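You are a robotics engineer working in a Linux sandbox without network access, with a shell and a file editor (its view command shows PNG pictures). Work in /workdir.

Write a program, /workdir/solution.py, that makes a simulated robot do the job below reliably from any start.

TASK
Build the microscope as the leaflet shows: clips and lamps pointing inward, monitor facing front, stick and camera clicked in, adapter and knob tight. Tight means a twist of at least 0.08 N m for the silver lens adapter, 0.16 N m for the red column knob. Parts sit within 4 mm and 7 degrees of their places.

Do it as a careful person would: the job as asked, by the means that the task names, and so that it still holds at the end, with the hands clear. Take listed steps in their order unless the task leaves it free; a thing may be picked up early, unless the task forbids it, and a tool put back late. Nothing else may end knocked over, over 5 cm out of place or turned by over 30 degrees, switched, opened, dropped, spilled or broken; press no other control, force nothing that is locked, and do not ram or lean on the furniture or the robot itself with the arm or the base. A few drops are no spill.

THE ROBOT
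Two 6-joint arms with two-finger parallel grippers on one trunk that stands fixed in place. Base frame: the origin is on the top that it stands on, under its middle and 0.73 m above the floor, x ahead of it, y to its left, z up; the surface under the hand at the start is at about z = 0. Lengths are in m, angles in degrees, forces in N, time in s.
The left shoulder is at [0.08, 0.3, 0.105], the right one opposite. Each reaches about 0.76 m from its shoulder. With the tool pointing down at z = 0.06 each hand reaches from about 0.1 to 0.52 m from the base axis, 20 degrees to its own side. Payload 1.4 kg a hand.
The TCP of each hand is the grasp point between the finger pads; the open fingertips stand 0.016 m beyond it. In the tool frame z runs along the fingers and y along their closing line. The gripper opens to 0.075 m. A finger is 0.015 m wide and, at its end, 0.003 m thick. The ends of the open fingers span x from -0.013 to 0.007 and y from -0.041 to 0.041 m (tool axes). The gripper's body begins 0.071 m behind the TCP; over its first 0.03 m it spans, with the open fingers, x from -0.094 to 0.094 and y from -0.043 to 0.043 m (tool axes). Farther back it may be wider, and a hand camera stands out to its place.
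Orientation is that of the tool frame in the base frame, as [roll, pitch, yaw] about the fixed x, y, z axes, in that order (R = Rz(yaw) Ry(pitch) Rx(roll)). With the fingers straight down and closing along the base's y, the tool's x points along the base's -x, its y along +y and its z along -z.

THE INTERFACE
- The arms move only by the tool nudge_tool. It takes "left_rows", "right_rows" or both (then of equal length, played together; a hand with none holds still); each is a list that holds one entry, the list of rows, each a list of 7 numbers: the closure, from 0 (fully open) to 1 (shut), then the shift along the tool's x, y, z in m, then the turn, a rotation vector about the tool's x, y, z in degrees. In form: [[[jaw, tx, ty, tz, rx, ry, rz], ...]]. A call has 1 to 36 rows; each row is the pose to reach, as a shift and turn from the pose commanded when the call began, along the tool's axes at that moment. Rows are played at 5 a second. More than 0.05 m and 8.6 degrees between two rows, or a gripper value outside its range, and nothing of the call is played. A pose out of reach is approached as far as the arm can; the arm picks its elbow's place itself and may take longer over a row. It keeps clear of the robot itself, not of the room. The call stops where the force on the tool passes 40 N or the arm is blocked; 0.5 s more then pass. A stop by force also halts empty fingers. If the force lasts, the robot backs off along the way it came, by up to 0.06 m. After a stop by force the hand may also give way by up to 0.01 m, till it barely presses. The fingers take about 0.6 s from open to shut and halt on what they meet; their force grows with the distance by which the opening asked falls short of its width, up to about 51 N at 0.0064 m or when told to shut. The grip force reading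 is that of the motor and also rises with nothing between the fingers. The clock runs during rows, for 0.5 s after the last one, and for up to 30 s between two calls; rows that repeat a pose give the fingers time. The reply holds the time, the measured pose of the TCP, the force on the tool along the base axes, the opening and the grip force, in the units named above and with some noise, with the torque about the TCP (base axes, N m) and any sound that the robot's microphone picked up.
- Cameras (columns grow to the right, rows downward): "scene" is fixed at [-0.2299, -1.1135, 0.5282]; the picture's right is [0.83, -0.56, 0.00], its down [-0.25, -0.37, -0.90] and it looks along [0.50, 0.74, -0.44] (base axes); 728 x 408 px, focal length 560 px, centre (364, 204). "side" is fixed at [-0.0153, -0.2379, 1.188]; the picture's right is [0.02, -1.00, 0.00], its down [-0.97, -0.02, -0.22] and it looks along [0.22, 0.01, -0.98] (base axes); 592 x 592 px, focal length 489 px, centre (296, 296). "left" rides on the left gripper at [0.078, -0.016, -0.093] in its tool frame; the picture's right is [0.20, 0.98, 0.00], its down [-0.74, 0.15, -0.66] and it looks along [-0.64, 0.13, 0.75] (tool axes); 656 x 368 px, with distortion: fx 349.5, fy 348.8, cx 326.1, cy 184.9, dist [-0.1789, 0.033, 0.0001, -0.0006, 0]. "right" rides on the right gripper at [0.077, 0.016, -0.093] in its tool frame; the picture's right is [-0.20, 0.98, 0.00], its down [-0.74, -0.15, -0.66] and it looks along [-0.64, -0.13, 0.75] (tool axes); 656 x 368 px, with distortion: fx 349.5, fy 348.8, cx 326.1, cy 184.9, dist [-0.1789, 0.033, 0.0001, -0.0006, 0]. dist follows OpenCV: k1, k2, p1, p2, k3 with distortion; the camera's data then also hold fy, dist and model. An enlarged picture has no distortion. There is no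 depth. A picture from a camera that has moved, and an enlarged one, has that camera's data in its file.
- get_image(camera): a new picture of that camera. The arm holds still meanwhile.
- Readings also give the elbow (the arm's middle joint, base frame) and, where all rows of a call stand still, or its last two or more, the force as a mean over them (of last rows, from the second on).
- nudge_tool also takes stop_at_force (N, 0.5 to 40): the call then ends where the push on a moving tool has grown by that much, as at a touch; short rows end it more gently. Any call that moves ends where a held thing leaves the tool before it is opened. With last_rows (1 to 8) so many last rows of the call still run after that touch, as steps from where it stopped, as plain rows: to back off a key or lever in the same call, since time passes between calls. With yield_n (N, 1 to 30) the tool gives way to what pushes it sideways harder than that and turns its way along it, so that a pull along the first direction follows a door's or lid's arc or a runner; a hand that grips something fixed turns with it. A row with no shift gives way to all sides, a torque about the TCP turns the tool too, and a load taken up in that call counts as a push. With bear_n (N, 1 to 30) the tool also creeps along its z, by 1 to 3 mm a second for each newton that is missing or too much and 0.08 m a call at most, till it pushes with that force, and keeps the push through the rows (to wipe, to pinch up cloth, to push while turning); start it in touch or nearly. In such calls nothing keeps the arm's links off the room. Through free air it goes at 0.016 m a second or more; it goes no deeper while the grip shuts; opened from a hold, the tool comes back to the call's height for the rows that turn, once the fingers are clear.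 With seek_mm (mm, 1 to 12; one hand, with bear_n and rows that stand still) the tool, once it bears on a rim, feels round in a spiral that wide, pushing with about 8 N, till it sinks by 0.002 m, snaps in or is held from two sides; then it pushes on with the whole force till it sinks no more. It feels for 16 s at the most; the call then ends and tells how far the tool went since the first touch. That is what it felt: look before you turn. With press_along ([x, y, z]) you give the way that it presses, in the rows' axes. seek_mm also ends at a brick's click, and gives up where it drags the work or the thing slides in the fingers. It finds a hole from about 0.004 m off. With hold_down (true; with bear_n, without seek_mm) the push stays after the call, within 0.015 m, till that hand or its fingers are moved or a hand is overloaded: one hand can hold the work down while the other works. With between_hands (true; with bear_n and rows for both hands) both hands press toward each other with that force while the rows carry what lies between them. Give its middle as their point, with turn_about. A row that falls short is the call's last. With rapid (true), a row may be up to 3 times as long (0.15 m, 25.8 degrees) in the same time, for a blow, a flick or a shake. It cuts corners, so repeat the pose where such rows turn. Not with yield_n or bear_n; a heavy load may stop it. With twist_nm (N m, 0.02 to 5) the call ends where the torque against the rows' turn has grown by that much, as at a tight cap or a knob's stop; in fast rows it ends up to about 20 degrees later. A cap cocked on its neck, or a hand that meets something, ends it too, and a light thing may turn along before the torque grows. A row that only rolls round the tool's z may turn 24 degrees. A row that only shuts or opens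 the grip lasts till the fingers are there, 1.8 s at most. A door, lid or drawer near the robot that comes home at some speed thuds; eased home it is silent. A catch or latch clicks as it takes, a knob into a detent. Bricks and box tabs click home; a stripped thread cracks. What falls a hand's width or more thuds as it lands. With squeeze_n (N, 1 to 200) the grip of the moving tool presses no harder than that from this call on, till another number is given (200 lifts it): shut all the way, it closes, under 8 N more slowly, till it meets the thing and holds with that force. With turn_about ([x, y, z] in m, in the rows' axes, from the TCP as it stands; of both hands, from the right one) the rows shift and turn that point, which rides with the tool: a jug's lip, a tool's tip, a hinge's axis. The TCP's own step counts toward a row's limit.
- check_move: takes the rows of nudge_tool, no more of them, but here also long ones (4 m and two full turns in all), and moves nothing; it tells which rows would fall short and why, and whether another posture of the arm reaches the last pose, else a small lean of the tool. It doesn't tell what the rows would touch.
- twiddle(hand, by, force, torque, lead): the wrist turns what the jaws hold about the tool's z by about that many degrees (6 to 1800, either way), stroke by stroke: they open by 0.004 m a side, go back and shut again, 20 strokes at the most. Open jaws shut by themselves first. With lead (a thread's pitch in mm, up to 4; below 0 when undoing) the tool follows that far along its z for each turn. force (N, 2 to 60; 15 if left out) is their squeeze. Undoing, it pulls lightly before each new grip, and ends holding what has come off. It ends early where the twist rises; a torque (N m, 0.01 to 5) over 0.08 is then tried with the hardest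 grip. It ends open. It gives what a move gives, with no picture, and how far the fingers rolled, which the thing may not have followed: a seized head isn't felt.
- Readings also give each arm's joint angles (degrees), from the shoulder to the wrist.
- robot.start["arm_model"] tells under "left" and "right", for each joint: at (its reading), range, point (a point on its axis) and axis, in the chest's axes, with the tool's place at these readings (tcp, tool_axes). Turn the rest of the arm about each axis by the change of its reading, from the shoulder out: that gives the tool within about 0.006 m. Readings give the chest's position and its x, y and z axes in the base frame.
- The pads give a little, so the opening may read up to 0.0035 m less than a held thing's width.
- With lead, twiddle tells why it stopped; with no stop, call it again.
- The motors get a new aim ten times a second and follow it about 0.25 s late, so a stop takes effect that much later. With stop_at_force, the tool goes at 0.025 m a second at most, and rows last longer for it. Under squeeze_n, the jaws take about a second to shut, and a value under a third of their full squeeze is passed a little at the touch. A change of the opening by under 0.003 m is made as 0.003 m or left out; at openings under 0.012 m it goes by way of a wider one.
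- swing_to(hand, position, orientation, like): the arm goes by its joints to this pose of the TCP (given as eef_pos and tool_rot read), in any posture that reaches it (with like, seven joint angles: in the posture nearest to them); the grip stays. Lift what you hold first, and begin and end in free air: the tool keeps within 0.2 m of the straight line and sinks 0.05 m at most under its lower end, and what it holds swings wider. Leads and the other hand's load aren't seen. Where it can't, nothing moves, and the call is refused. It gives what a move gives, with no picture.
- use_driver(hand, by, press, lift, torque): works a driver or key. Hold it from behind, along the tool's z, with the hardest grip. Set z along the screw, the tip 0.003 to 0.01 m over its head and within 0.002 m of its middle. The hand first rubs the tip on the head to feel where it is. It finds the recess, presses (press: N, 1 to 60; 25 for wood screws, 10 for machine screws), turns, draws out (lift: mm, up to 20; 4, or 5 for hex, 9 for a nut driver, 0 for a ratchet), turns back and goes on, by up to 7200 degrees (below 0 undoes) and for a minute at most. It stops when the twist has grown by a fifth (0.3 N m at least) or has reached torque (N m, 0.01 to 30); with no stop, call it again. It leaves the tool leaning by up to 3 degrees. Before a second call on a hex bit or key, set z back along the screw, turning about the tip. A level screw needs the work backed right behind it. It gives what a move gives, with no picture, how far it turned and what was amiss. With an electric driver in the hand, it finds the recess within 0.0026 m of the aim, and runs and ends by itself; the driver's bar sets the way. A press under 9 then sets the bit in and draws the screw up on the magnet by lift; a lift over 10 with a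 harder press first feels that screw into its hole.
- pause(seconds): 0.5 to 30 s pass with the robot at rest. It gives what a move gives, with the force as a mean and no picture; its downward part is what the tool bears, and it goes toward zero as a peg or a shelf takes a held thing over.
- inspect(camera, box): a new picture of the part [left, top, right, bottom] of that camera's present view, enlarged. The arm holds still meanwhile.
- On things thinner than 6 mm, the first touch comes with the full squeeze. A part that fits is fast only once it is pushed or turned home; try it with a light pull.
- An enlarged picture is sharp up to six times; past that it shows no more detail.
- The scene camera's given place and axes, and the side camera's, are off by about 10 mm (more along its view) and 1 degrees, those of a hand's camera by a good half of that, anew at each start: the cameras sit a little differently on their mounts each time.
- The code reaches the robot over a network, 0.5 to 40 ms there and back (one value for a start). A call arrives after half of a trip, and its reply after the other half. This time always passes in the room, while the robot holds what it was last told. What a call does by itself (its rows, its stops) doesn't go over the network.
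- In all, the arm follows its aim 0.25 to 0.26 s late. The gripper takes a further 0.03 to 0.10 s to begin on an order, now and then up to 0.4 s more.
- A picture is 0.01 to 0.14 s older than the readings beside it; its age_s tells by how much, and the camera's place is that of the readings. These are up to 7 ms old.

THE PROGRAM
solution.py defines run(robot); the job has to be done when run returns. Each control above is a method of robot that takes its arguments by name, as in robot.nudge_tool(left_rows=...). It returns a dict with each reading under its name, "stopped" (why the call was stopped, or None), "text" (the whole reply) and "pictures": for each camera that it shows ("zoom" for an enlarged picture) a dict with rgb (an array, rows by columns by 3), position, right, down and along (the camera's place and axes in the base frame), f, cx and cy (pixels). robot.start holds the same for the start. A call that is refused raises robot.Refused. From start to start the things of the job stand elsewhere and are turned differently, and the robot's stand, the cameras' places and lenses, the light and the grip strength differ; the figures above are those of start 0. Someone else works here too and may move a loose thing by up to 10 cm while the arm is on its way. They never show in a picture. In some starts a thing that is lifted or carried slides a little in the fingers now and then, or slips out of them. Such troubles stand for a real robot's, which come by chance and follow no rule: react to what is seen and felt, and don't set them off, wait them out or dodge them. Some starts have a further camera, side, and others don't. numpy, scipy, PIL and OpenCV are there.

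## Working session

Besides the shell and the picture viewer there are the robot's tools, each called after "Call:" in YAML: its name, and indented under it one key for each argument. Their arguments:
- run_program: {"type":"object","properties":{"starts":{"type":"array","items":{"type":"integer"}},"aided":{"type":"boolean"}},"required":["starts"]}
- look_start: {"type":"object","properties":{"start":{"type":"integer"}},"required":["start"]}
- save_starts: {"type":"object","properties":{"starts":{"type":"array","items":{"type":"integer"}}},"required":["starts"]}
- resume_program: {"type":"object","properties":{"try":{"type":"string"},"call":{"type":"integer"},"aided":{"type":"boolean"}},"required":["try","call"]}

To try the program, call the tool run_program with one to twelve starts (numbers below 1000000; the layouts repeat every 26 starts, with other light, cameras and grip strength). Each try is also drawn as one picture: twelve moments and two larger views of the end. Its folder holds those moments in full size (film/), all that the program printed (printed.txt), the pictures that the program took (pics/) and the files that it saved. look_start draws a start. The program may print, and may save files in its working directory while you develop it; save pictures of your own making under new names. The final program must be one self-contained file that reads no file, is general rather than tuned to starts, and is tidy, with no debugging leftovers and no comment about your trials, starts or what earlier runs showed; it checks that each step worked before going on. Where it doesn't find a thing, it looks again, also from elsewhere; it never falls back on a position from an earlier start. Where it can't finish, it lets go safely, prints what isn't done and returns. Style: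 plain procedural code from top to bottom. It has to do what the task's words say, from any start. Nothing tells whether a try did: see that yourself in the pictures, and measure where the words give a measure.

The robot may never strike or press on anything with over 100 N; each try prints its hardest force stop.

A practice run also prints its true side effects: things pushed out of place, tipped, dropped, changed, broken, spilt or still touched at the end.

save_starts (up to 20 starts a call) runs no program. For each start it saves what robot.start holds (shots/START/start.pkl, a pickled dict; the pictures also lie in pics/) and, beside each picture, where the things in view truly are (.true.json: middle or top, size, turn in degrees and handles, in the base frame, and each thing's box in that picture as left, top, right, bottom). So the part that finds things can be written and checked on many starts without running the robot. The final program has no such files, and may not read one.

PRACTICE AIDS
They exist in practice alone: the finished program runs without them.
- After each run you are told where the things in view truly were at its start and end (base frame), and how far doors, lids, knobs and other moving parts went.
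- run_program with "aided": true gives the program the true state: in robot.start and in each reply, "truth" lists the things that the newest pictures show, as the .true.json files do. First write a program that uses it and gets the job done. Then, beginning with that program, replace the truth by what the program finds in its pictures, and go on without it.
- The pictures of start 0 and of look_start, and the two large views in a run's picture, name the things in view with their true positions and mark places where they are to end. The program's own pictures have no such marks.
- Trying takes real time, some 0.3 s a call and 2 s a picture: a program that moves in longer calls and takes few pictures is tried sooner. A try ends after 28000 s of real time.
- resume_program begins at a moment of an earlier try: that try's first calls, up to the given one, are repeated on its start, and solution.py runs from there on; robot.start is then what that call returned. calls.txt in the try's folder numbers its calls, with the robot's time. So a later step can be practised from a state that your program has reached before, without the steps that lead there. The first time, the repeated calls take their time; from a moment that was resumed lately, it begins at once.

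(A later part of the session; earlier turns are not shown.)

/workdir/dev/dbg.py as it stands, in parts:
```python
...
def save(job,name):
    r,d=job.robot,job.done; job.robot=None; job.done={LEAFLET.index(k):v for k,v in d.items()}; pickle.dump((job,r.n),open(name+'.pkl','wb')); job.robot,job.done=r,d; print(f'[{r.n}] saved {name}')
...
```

View /tmp/m196.jpg

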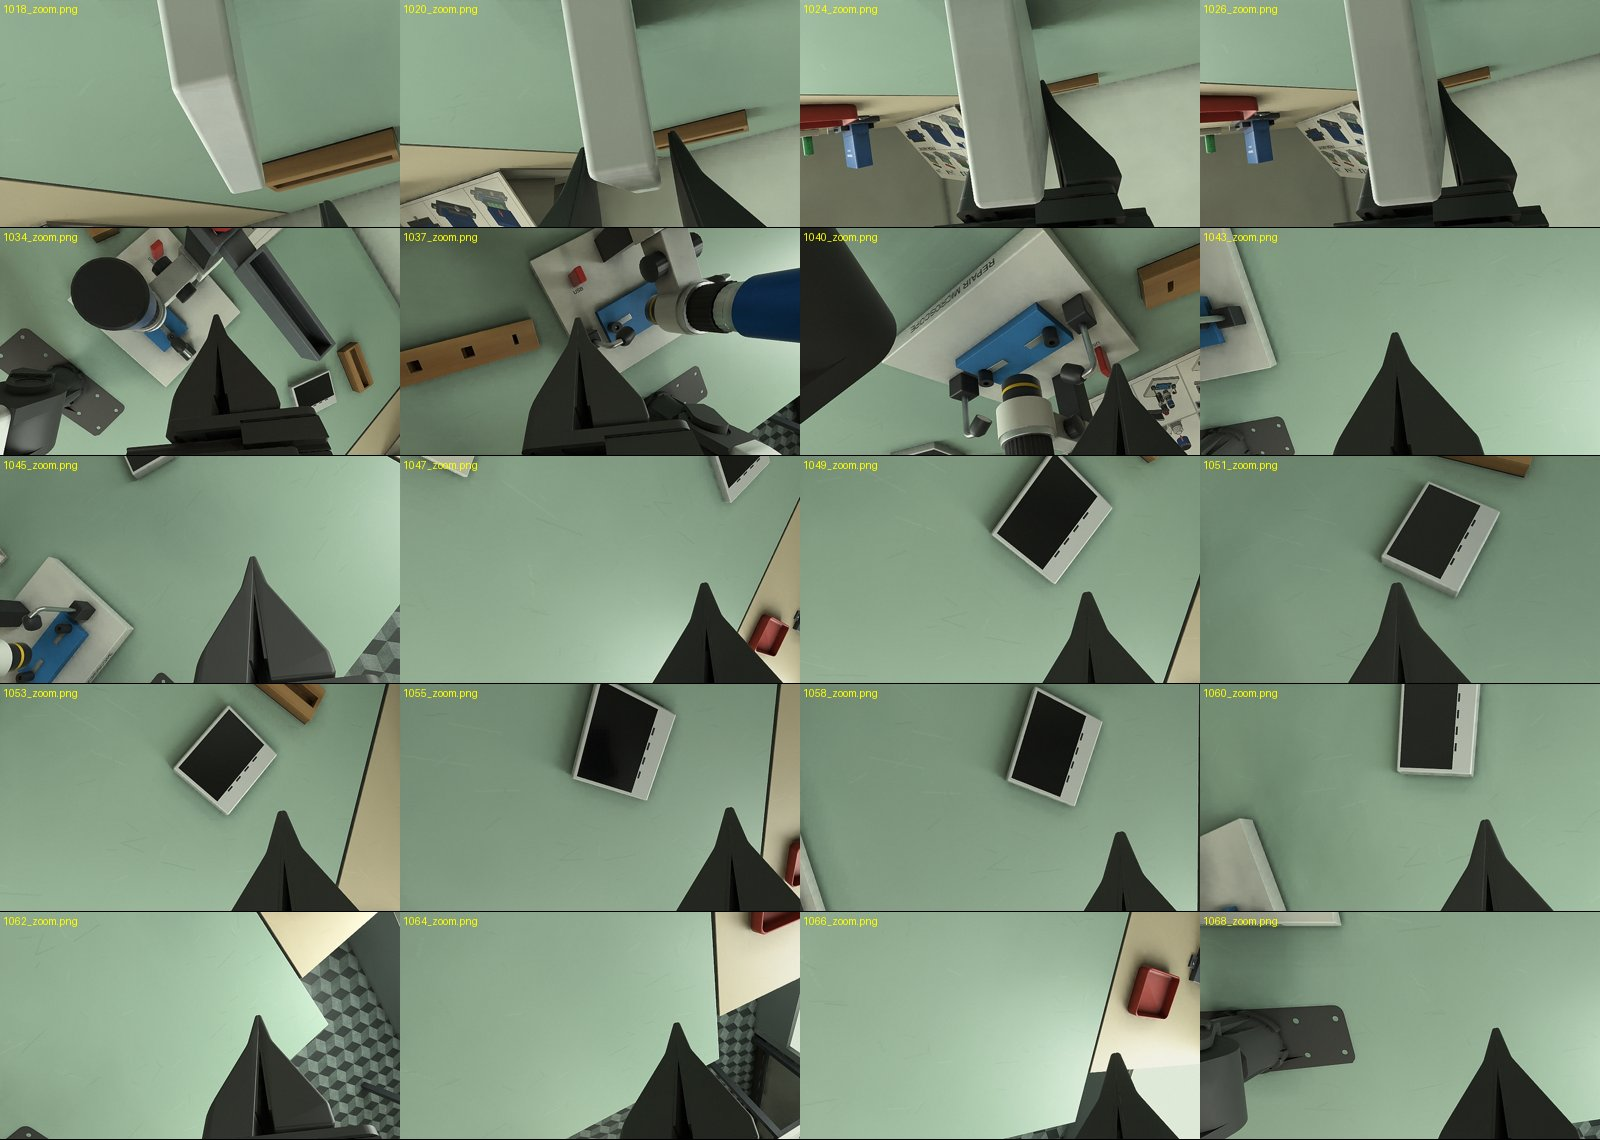

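Call:
run_program:
  starts: [204,205,206,207]

```text
start 204: the program ran to its end; ended at 1746 s after 984 calls; force stops 0; side effects: none; picture: runs/045_start204/film.png
truly, at the start (base frame, m): blue stage plate middle [0.158, -0.126, 0.005], turned -84.0 degrees; stage clip middle [0.225, -0.09, 0.007], turned -83.0 degrees; spot lamp middle [0.318, -0.008, 0.051], turned 13.0 degrees; stage clip middle [0.171, -0.012, 0.007], turned -58.0 degrees; spot lamp middle [0.331, -0.067, 0.051], turned 13.0 degrees; long column sleeve middle [0.4, -0.224, 0.039], turned -77.0 degrees; short column sleeve middle [0.406, -0.096, 0.023], turned -119.0 degrees; focus arm middle [0.145, -0.477, 0.014], turned -86.0 degrees; zoom lens middle [0.202, -0.584, 0.046], turned -102.0 degrees; grey monitor bracket middle [0.5, -0.496, 0.011], turned -71.0 degrees; small monitor middle [0.423, -0.729, 0.045], turned -115.0 degrees; red memory stick middle [0.333, -0.126, 0.031], turned -77.0 degrees; silver lens adapter middle [0.189, -0.685, 0.012], turned -89.0 degrees; blue camera middle [0.293, -0.584, 0.021], turned -119.0 degrees; red column knob middle [0.393, -0.617, 0.009], turned -125.0 degrees; white dock middle [0.36, 0.295, 0.026], turned -90.0 degrees
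truly, at the end (base frame, m): blue stage plate middle [0.24, -0.32, 0.025], turned 90.0 degrees; stage clip middle [0.241, -0.286, 0.037], turned -88.0 degrees; spot lamp middle [0.24, -0.389, 0.053], turned 90.0 degrees; stage clip middle [0.241, -0.353, 0.037], turned 88.0 degrees; spot lamp middle [0.24, -0.251, 0.053], turned -90.0 degrees; long column sleeve middle [0.334, -0.32, 0.059], turned 180.0 degrees; short column sleeve middle [0.333, -0.32, 0.149], turned 180.0 degrees; focus arm middle [0.284, -0.32, 0.111], turned -90.0 degrees; zoom lens middle [0.24, -0.32, 0.112], turned 26.0 degrees; grey monitor bracket middle [0.332, -0.385, 0.182], turned -91.0 degrees; small monitor middle [0.331, -0.414, 0.217], turned -91.0 degrees; red memory stick middle [0.317, -0.258, 0.033], turned 90.0 degrees; silver lens adapter middle [0.239, -0.321, 0.164], turned 25.0 degrees; blue camera middle [0.238, -0.321, 0.189], turned -148.0 degrees; red column knob middle [0.333, -0.32, 0.198], turned -80.0 degrees; white dock middle [0.36, 0.445, 0.026], turned -90.0 degrees
The microscope is built.

start 205: the program ran to its end; ended at 1733 s after 954 calls; force stops 0; side effects: none; picture: runs/045_start205/film.png
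truly, at the start (base frame, m): blue stage plate middle [0.126, -0.132, 0.005], turned -107.0 degrees; stage clip middle [0.245, -0.095, 0.007], turned -101.0 degrees; spot lamp middle [0.333, -0.027, 0.051], turned 4.0 degrees; stage clip middle [0.163, 0.001, 0.007], turned -61.0 degrees; spot lamp middle [0.337, -0.086, 0.051], turned 4.0 degrees; long column sleeve middle [0.398, -0.178, 0.039], turned -64.0 degrees; short column sleeve middle [0.396, -0.122, 0.023], turned -88.0 degrees; focus arm middle [0.248, -0.502, 0.014], turned -99.0 degrees; zoom lens middle [0.13, -0.484, 0.046], turned -64.0 degrees; grey monitor bracket middle [0.446, -0.499, 0.011], turned -82.0 degrees; small monitor middle [0.486, -0.677, 0.045], turned -117.0 degrees; red memory stick middle [0.33, -0.145, 0.031], turned -86.0 degrees; silver lens adapter middle [0.239, -0.718, 0.012], turned -97.0 degrees; blue camera middle [0.222, -0.586, 0.021], turned -63.0 degrees; red column knob middle [0.296, -0.67, 0.009], turned -92.0 degrees; white dock middle [0.36, 0.295, 0.026], turned -90.0 degrees
truly, at the end (base frame, m): blue stage plate middle [0.241, -0.32, 0.025], turned 90.0 degrees; stage clip middle [0.242, -0.287, 0.037], turned -89.0 degrees; spot lamp middle [0.241, -0.389, 0.053], turned 90.0 degrees; stage clip middle [0.241, -0.354, 0.037], turned 92.0 degrees; spot lamp middle [0.241, -0.251, 0.053], turned -90.0 degrees; long column sleeve middle [0.335, -0.32, 0.059], turned 0.0 degrees; short column sleeve middle [0.334, -0.32, 0.149], turned 180.0 degrees; focus arm middle [0.285, -0.32, 0.111], turned -90.0 degrees; zoom lens middle [0.242, -0.32, 0.112], turned -169.0 degrees; grey monitor bracket middle [0.333, -0.385, 0.183], turned -91.0 degrees;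 small monitor middle [0.333, -0.414, 0.217], turned -91.0 degrees; red memory stick middle [0.318, -0.258, 0.033], turned 90.0 degrees; silver lens adapter middle [0.241, -0.321, 0.164], turned -70.0 degrees; blue camera middle [0.24, -0.321, 0.189], turned 88.0 degrees; red column knob middle [0.334, -0.32, 0.198], turned -74.0 degrees; white dock middle [0.36, 0.445, 0.026], turned -90.0 degrees
Fitting the plate: the plate is not where it was.
The microscope is built.

start 206: the program ran to its end; ended at 2333 s after 1140 calls; force stops 0; side effects: none; picture: runs/045_start206/film.png
truly, at the start (base frame, m): blue stage plate middle [0.127, -0.12, 0.005], turned -118.0 degrees; stage clip middle [0.123, -0.004, 0.007], turned -122.0 degrees; spot lamp middle [0.338, -0.059, 0.051], turned -1.0 degrees; stage clip middle [0.208, 0.011, 0.007], turned -122.0 degrees; spot lamp middle [0.337, -0.119, 0.051], turned -1.0 degrees; long column sleeve middle [0.394, -0.126, 0.039], turned -65.0 degrees; short column sleeve middle [0.421, -0.07, 0.023], turned -121.0 degrees; focus arm middle [0.254, -0.51, 0.014], turned -88.0 degrees; zoom lens middle [0.085, -0.503, 0.046], turned -55.0 degrees; grey monitor bracket middle [0.499, -0.508, 0.011], turned -103.0 degrees; small monitor middle [0.385, -0.763, 0.045], turned -97.0 degrees; red memory stick middle [0.325, -0.177, 0.031], turned -91.0 degrees; silver lens adapter middle [0.15, -0.644, 0.012], turned -73.0 degrees; blue camera middle [0.225, -0.61, 0.021], turned -115.0 degrees; red column knob middle [0.324, -0.605, 0.009], turned -86.0 degrees; white dock middle [0.36, 0.295, 0.026], turned -90.0 degrees
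truly, at the end (base frame, m): blue stage plate middle [0.242, -0.321, 0.025], turned 90.0 degrees; stage clip middle [0.242, -0.287, 0.037], turned -91.0 degrees; spot lamp middle [0.242, -0.39, 0.053], turned 90.0 degrees; stage clip middle [0.242, -0.354, 0.037], turned 94.0 degrees; spot lamp middle [0.242, -0.252, 0.053], turned -90.0 degrees; long column sleeve middle [0.336, -0.321, 0.059], turned -90.0 degrees; short column sleeve middle [0.335, -0.321, 0.149], turned 180.0 degrees; focus arm middle [0.286, -0.321, 0.111], turned -90.0 degrees; zoom lens middle [0.242, -0.32, 0.112], turned 106.0 degrees; grey monitor bracket middle [0.334, -0.386, 0.183], turned -91.0 degrees; small monitor middle [0.144, -0.413, 0.021], turned -34.0 degrees; red memory stick middle [0.319, -0.259, 0.033], turned 90.0 degrees; silver lens adapter middle [0.241, -0.321, 0.164], turned 57.0 degrees; blue camera middle [0.24, -0.321, 0.189], turned -128.0 degrees; red column knob middle [0.335, -0.321, 0.197], turned -166.0 degrees; white dock middle [0.36, 0.445, 0.026], turned -90.0 degrees
Fitting the camera: the camera is not where it was.
Fitting the monitor: the monitor is not where it was.
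Fitting the monitor: the monitor is not where it was.
Fitting the monitor: the monitor is not between the fingers.
Fitting the monitor: no grasp leads the monitor to its seat.
Fitting the monitor: no grasp leads the monitor to its seat.
Fitting the monitor: no grasp leads the monitor to its seat.
Fitting the monitor: no grasp leads the monitor to its seat.
Fitting the monitor: no grasp leads the monitor to its seat.
Stopped: the monitor could not be fitted. Not fitted: monitor.

start 207: the program ran to its end; ended at 1803 s after 986 calls; force stops 0; side effects: none; picture: runs/045_start207/film.png
truly, at the start (base frame, m): blue stage plate middle [0.18, -0.117, 0.005], turned -92.0 degrees; stage clip middle [0.242, -0.122, 0.007], turned -91.0 degrees; spot lamp middle [0.32, -0.034, 0.051], turned -9.0 degrees; stage clip middle [0.257, 0.04, 0.007], turned -62.0 degrees; spot lamp middle [0.31, -0.093, 0.051], turned -9.0 degrees; long column sleeve middle [0.379, -0.14, 0.039], turned -117.0 degrees; short column sleeve middle [0.386, -0.053, 0.023], turned -74.0 degrees; focus arm middle [0.225, -0.471, 0.014], turned -92.0 degrees; zoom lens middle [0.095, -0.532, 0.046], turned -109.0 degrees; grey monitor bracket middle [0.456, -0.558, 0.011], turned -78.0 degrees; small monitor middle [0.44, -0.748, 0.045], turned -79.0 degrees; red memory stick middle [0.29, -0.148, 0.031], turned -99.0 degrees; silver lens adapter middle [0.101, -0.666, 0.012], turned -60.0 degrees; blue camera middle [0.309, -0.582, 0.021], turned -60.0 degrees; red column knob middle [0.348, -0.717, 0.009], turned -116.0 degrees; white dock middle [0.36, 0.295, 0.026], turned -90.0 degrees
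truly, at the end (base frame, m): blue stage plate middle [0.242, -0.321, 0.025], turned 90.0 degrees; stage clip middle [0.242, -0.287, 0.037], turned -89.0 degrees; spot lamp middle [0.242, -0.389, 0.053], turned 90.0 degrees; stage clip middle [0.242, -0.354, 0.037], turned 92.0 degrees; spot lamp middle [0.242, -0.251, 0.053], turned -90.0 degrees; long column sleeve middle [0.336, -0.32, 0.059], turned -90.0 degrees; short column sleeve middle [0.335, -0.32, 0.149], turned 180.0 degrees; focus arm middle [0.286, -0.321, 0.111], turned -90.0 degrees; zoom lens middle [0.242, -0.32, 0.112], turned -136.0 degrees; grey monitor bracket middle [0.334, -0.385, 0.182], turned -91.0 degrees; small monitor middle [0.334, -0.414, 0.217], turned -91.0 degrees; red memory stick middle [0.32, -0.258, 0.033], turned -90.0 degrees; silver lens adapter middle [0.24, -0.321, 0.164], turned 9.0 degrees; blue camera middle [0.24, -0.321, 0.189], turned -35.0 degrees; red column knob middle [0.335, -0.32, 0.198], turned -74.0 degrees; white dock middle [0.36, 0.445, 0.026], turned -90.0 degrees
Fitting the adapter: the adapter is not where it was.
The microscope is built.
```

```bash
cd /workdir; cmp solution.py dev/micro.py && echo same; timeout 60 python3 - <<'E'
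from PIL import Image, ImageDraw
import glob,os
fs=sorted((f for f in glob.glob('runs/045_start206/pics/*') if not f.endswith('json')),key=lambda f:int(os.path.basename(f).split('_')[0]))
print(len(fs),[os.path.basename(f)[:-9] for f in fs[-100:]])
sel=fs[-90:-20]
W,H=230,130
im=Image.new('RGB',(7*W,10*H))
for i,f in enumerate(sel):
    a=Image.open(f).convert('RGB'); a.thumbnail((W,H)); im.paste(a,((i%7)*W,(i//7)*H)); ImageDraw.Draw(im).text(((i%7)*W+3,(i//7)*H+3),os.path.basename(f)[:-9],fill='yellow')
im.save('/tmp/m206.jpg',quality=85)
E
```

```text
same
297 ['728', '731', '733', '739', '741', '745', '748', '750', '759', '762', '766', '767', '771', '772', '781', '783', '784', '790', '792', '798', '800', '802', '803', '805', '806', '1005', '1006', '1009', '1011', '1013', '1016', '1019', '1027', '1031', '1032', '1034', '1035', '1040', '1041', '1050', '1052', '1053', '1057', '1058', '1062', '1063', '1066', '1071', '1073', '1075', '1079', '1084', '1086', '1088', '1092', '1094', '1096', '1100', '1102', '1104', '1108', '1110', '1115', '1117', '1119', '1121', '1123', '1125', '1127', '1131', '1133', '1135', '1139', '1141', '1143', '1145', '1148', '1150', '1153', '1155', '1164', '1166', '1168', '1170', '1172', '1174', '1176', '1178', '1181', '1183', '1185', '1187', '1189', '1191', '1193', '1195', '1197', '1200', '1202', '1204']
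```

View /tmp/m206.jpg

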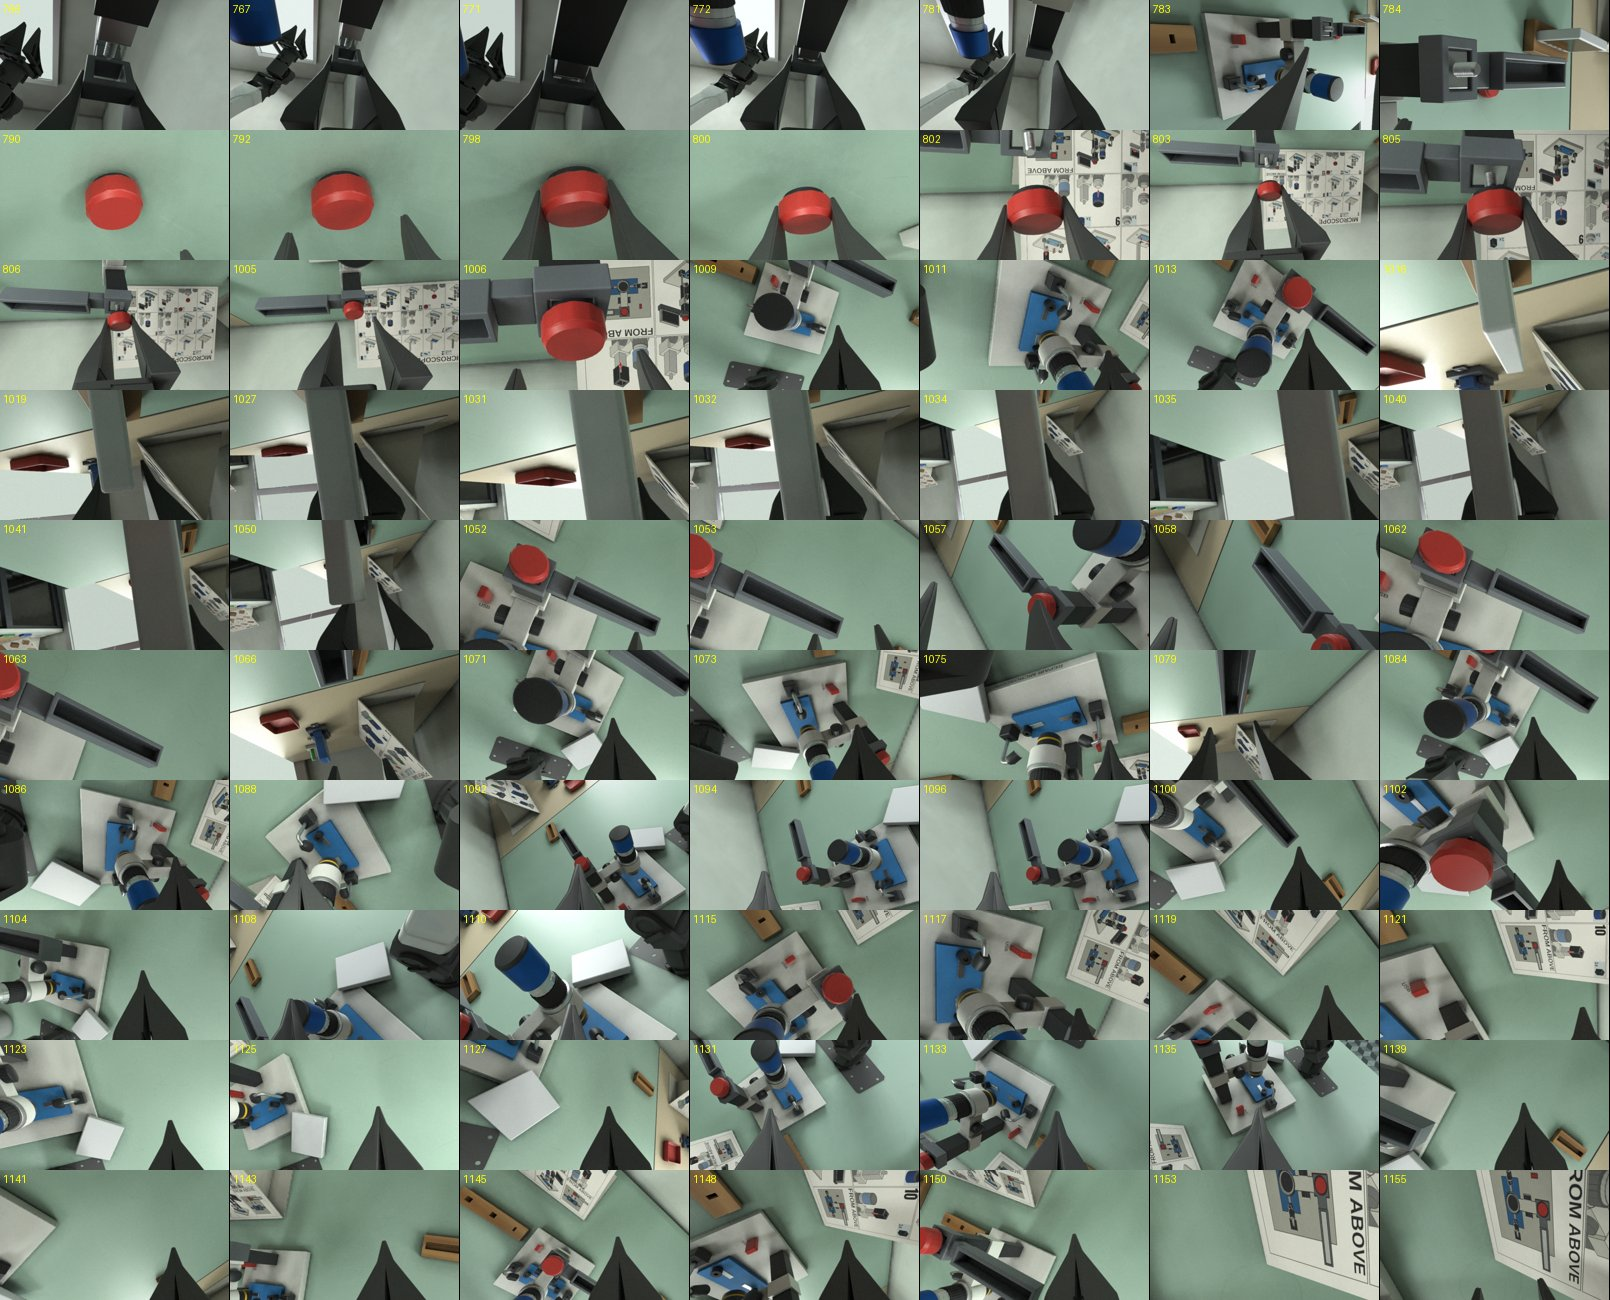

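```bash
cd /workdir; timeout 60 python3 - <<'E'
from PIL import Image, ImageDraw
import glob,os
fs=sorted((f for f in glob.glob('runs/044_start200/pics/*') if not f.endswith('json')),key=lambda f:int(os.path.basename(f).split('_')[0]))
print(len(fs))
sel=fs[44:72]+fs[150:248]
W,H=190,108
im=Image.new('RGB',(9*W,14*H))
for i,f in enumerate(sel):
    a=Image.open(f).convert('RGB'); a.thumbnail((W,H)); im.paste(a,((i%9)*W,(i//9)*H)); ImageDraw.Draw(im).text(((i%9)*W+3,(i//9)*H+3),os.path.basename(f)[:-9],fill='yellow')
im.save('/tmp/m200.jpg',quality=85)
E
```

```text
332
```

View /tmp/m200.jpg

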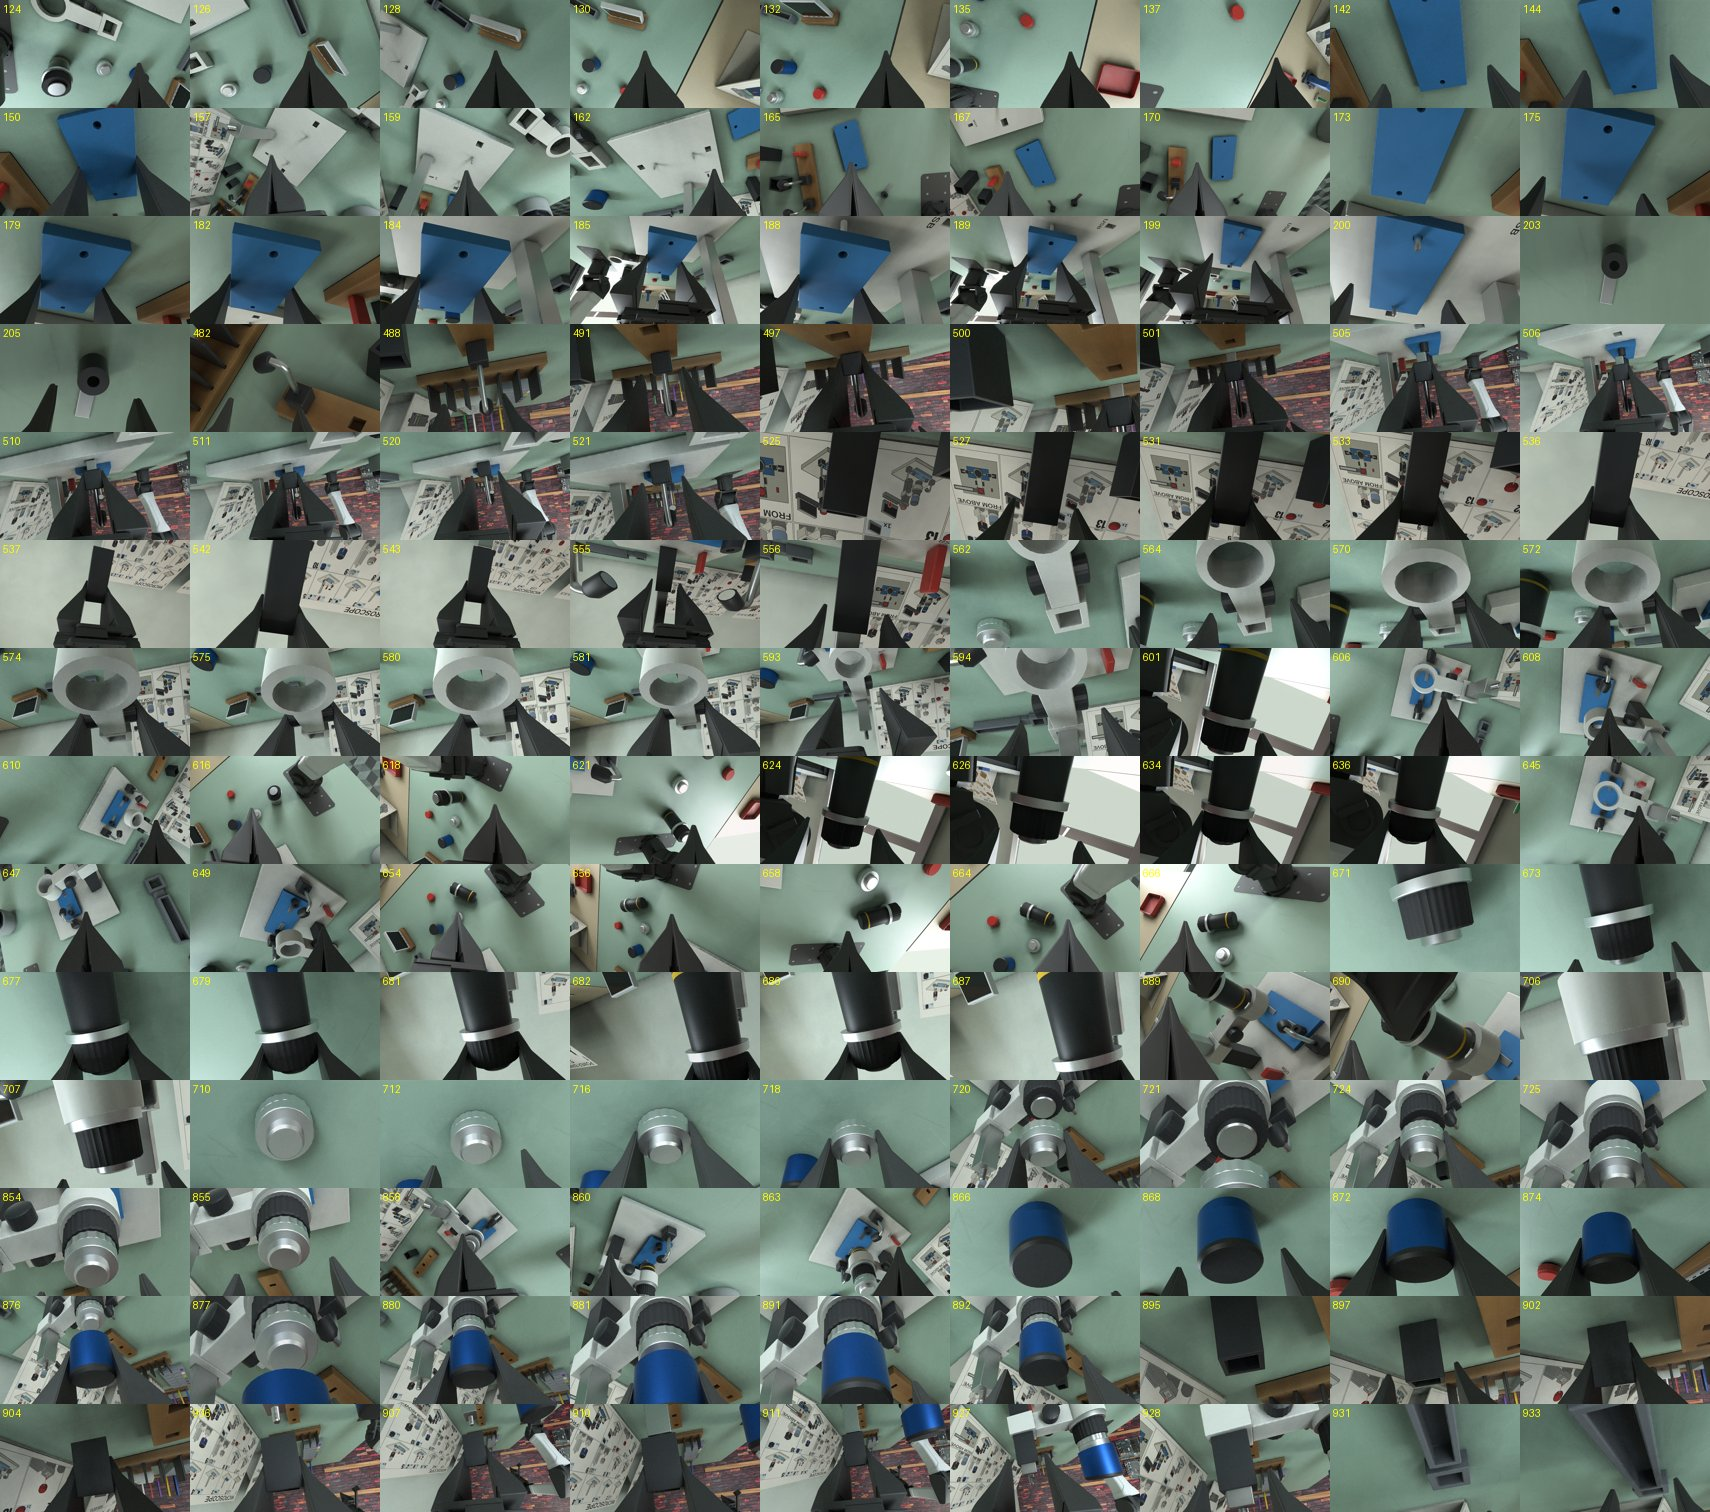

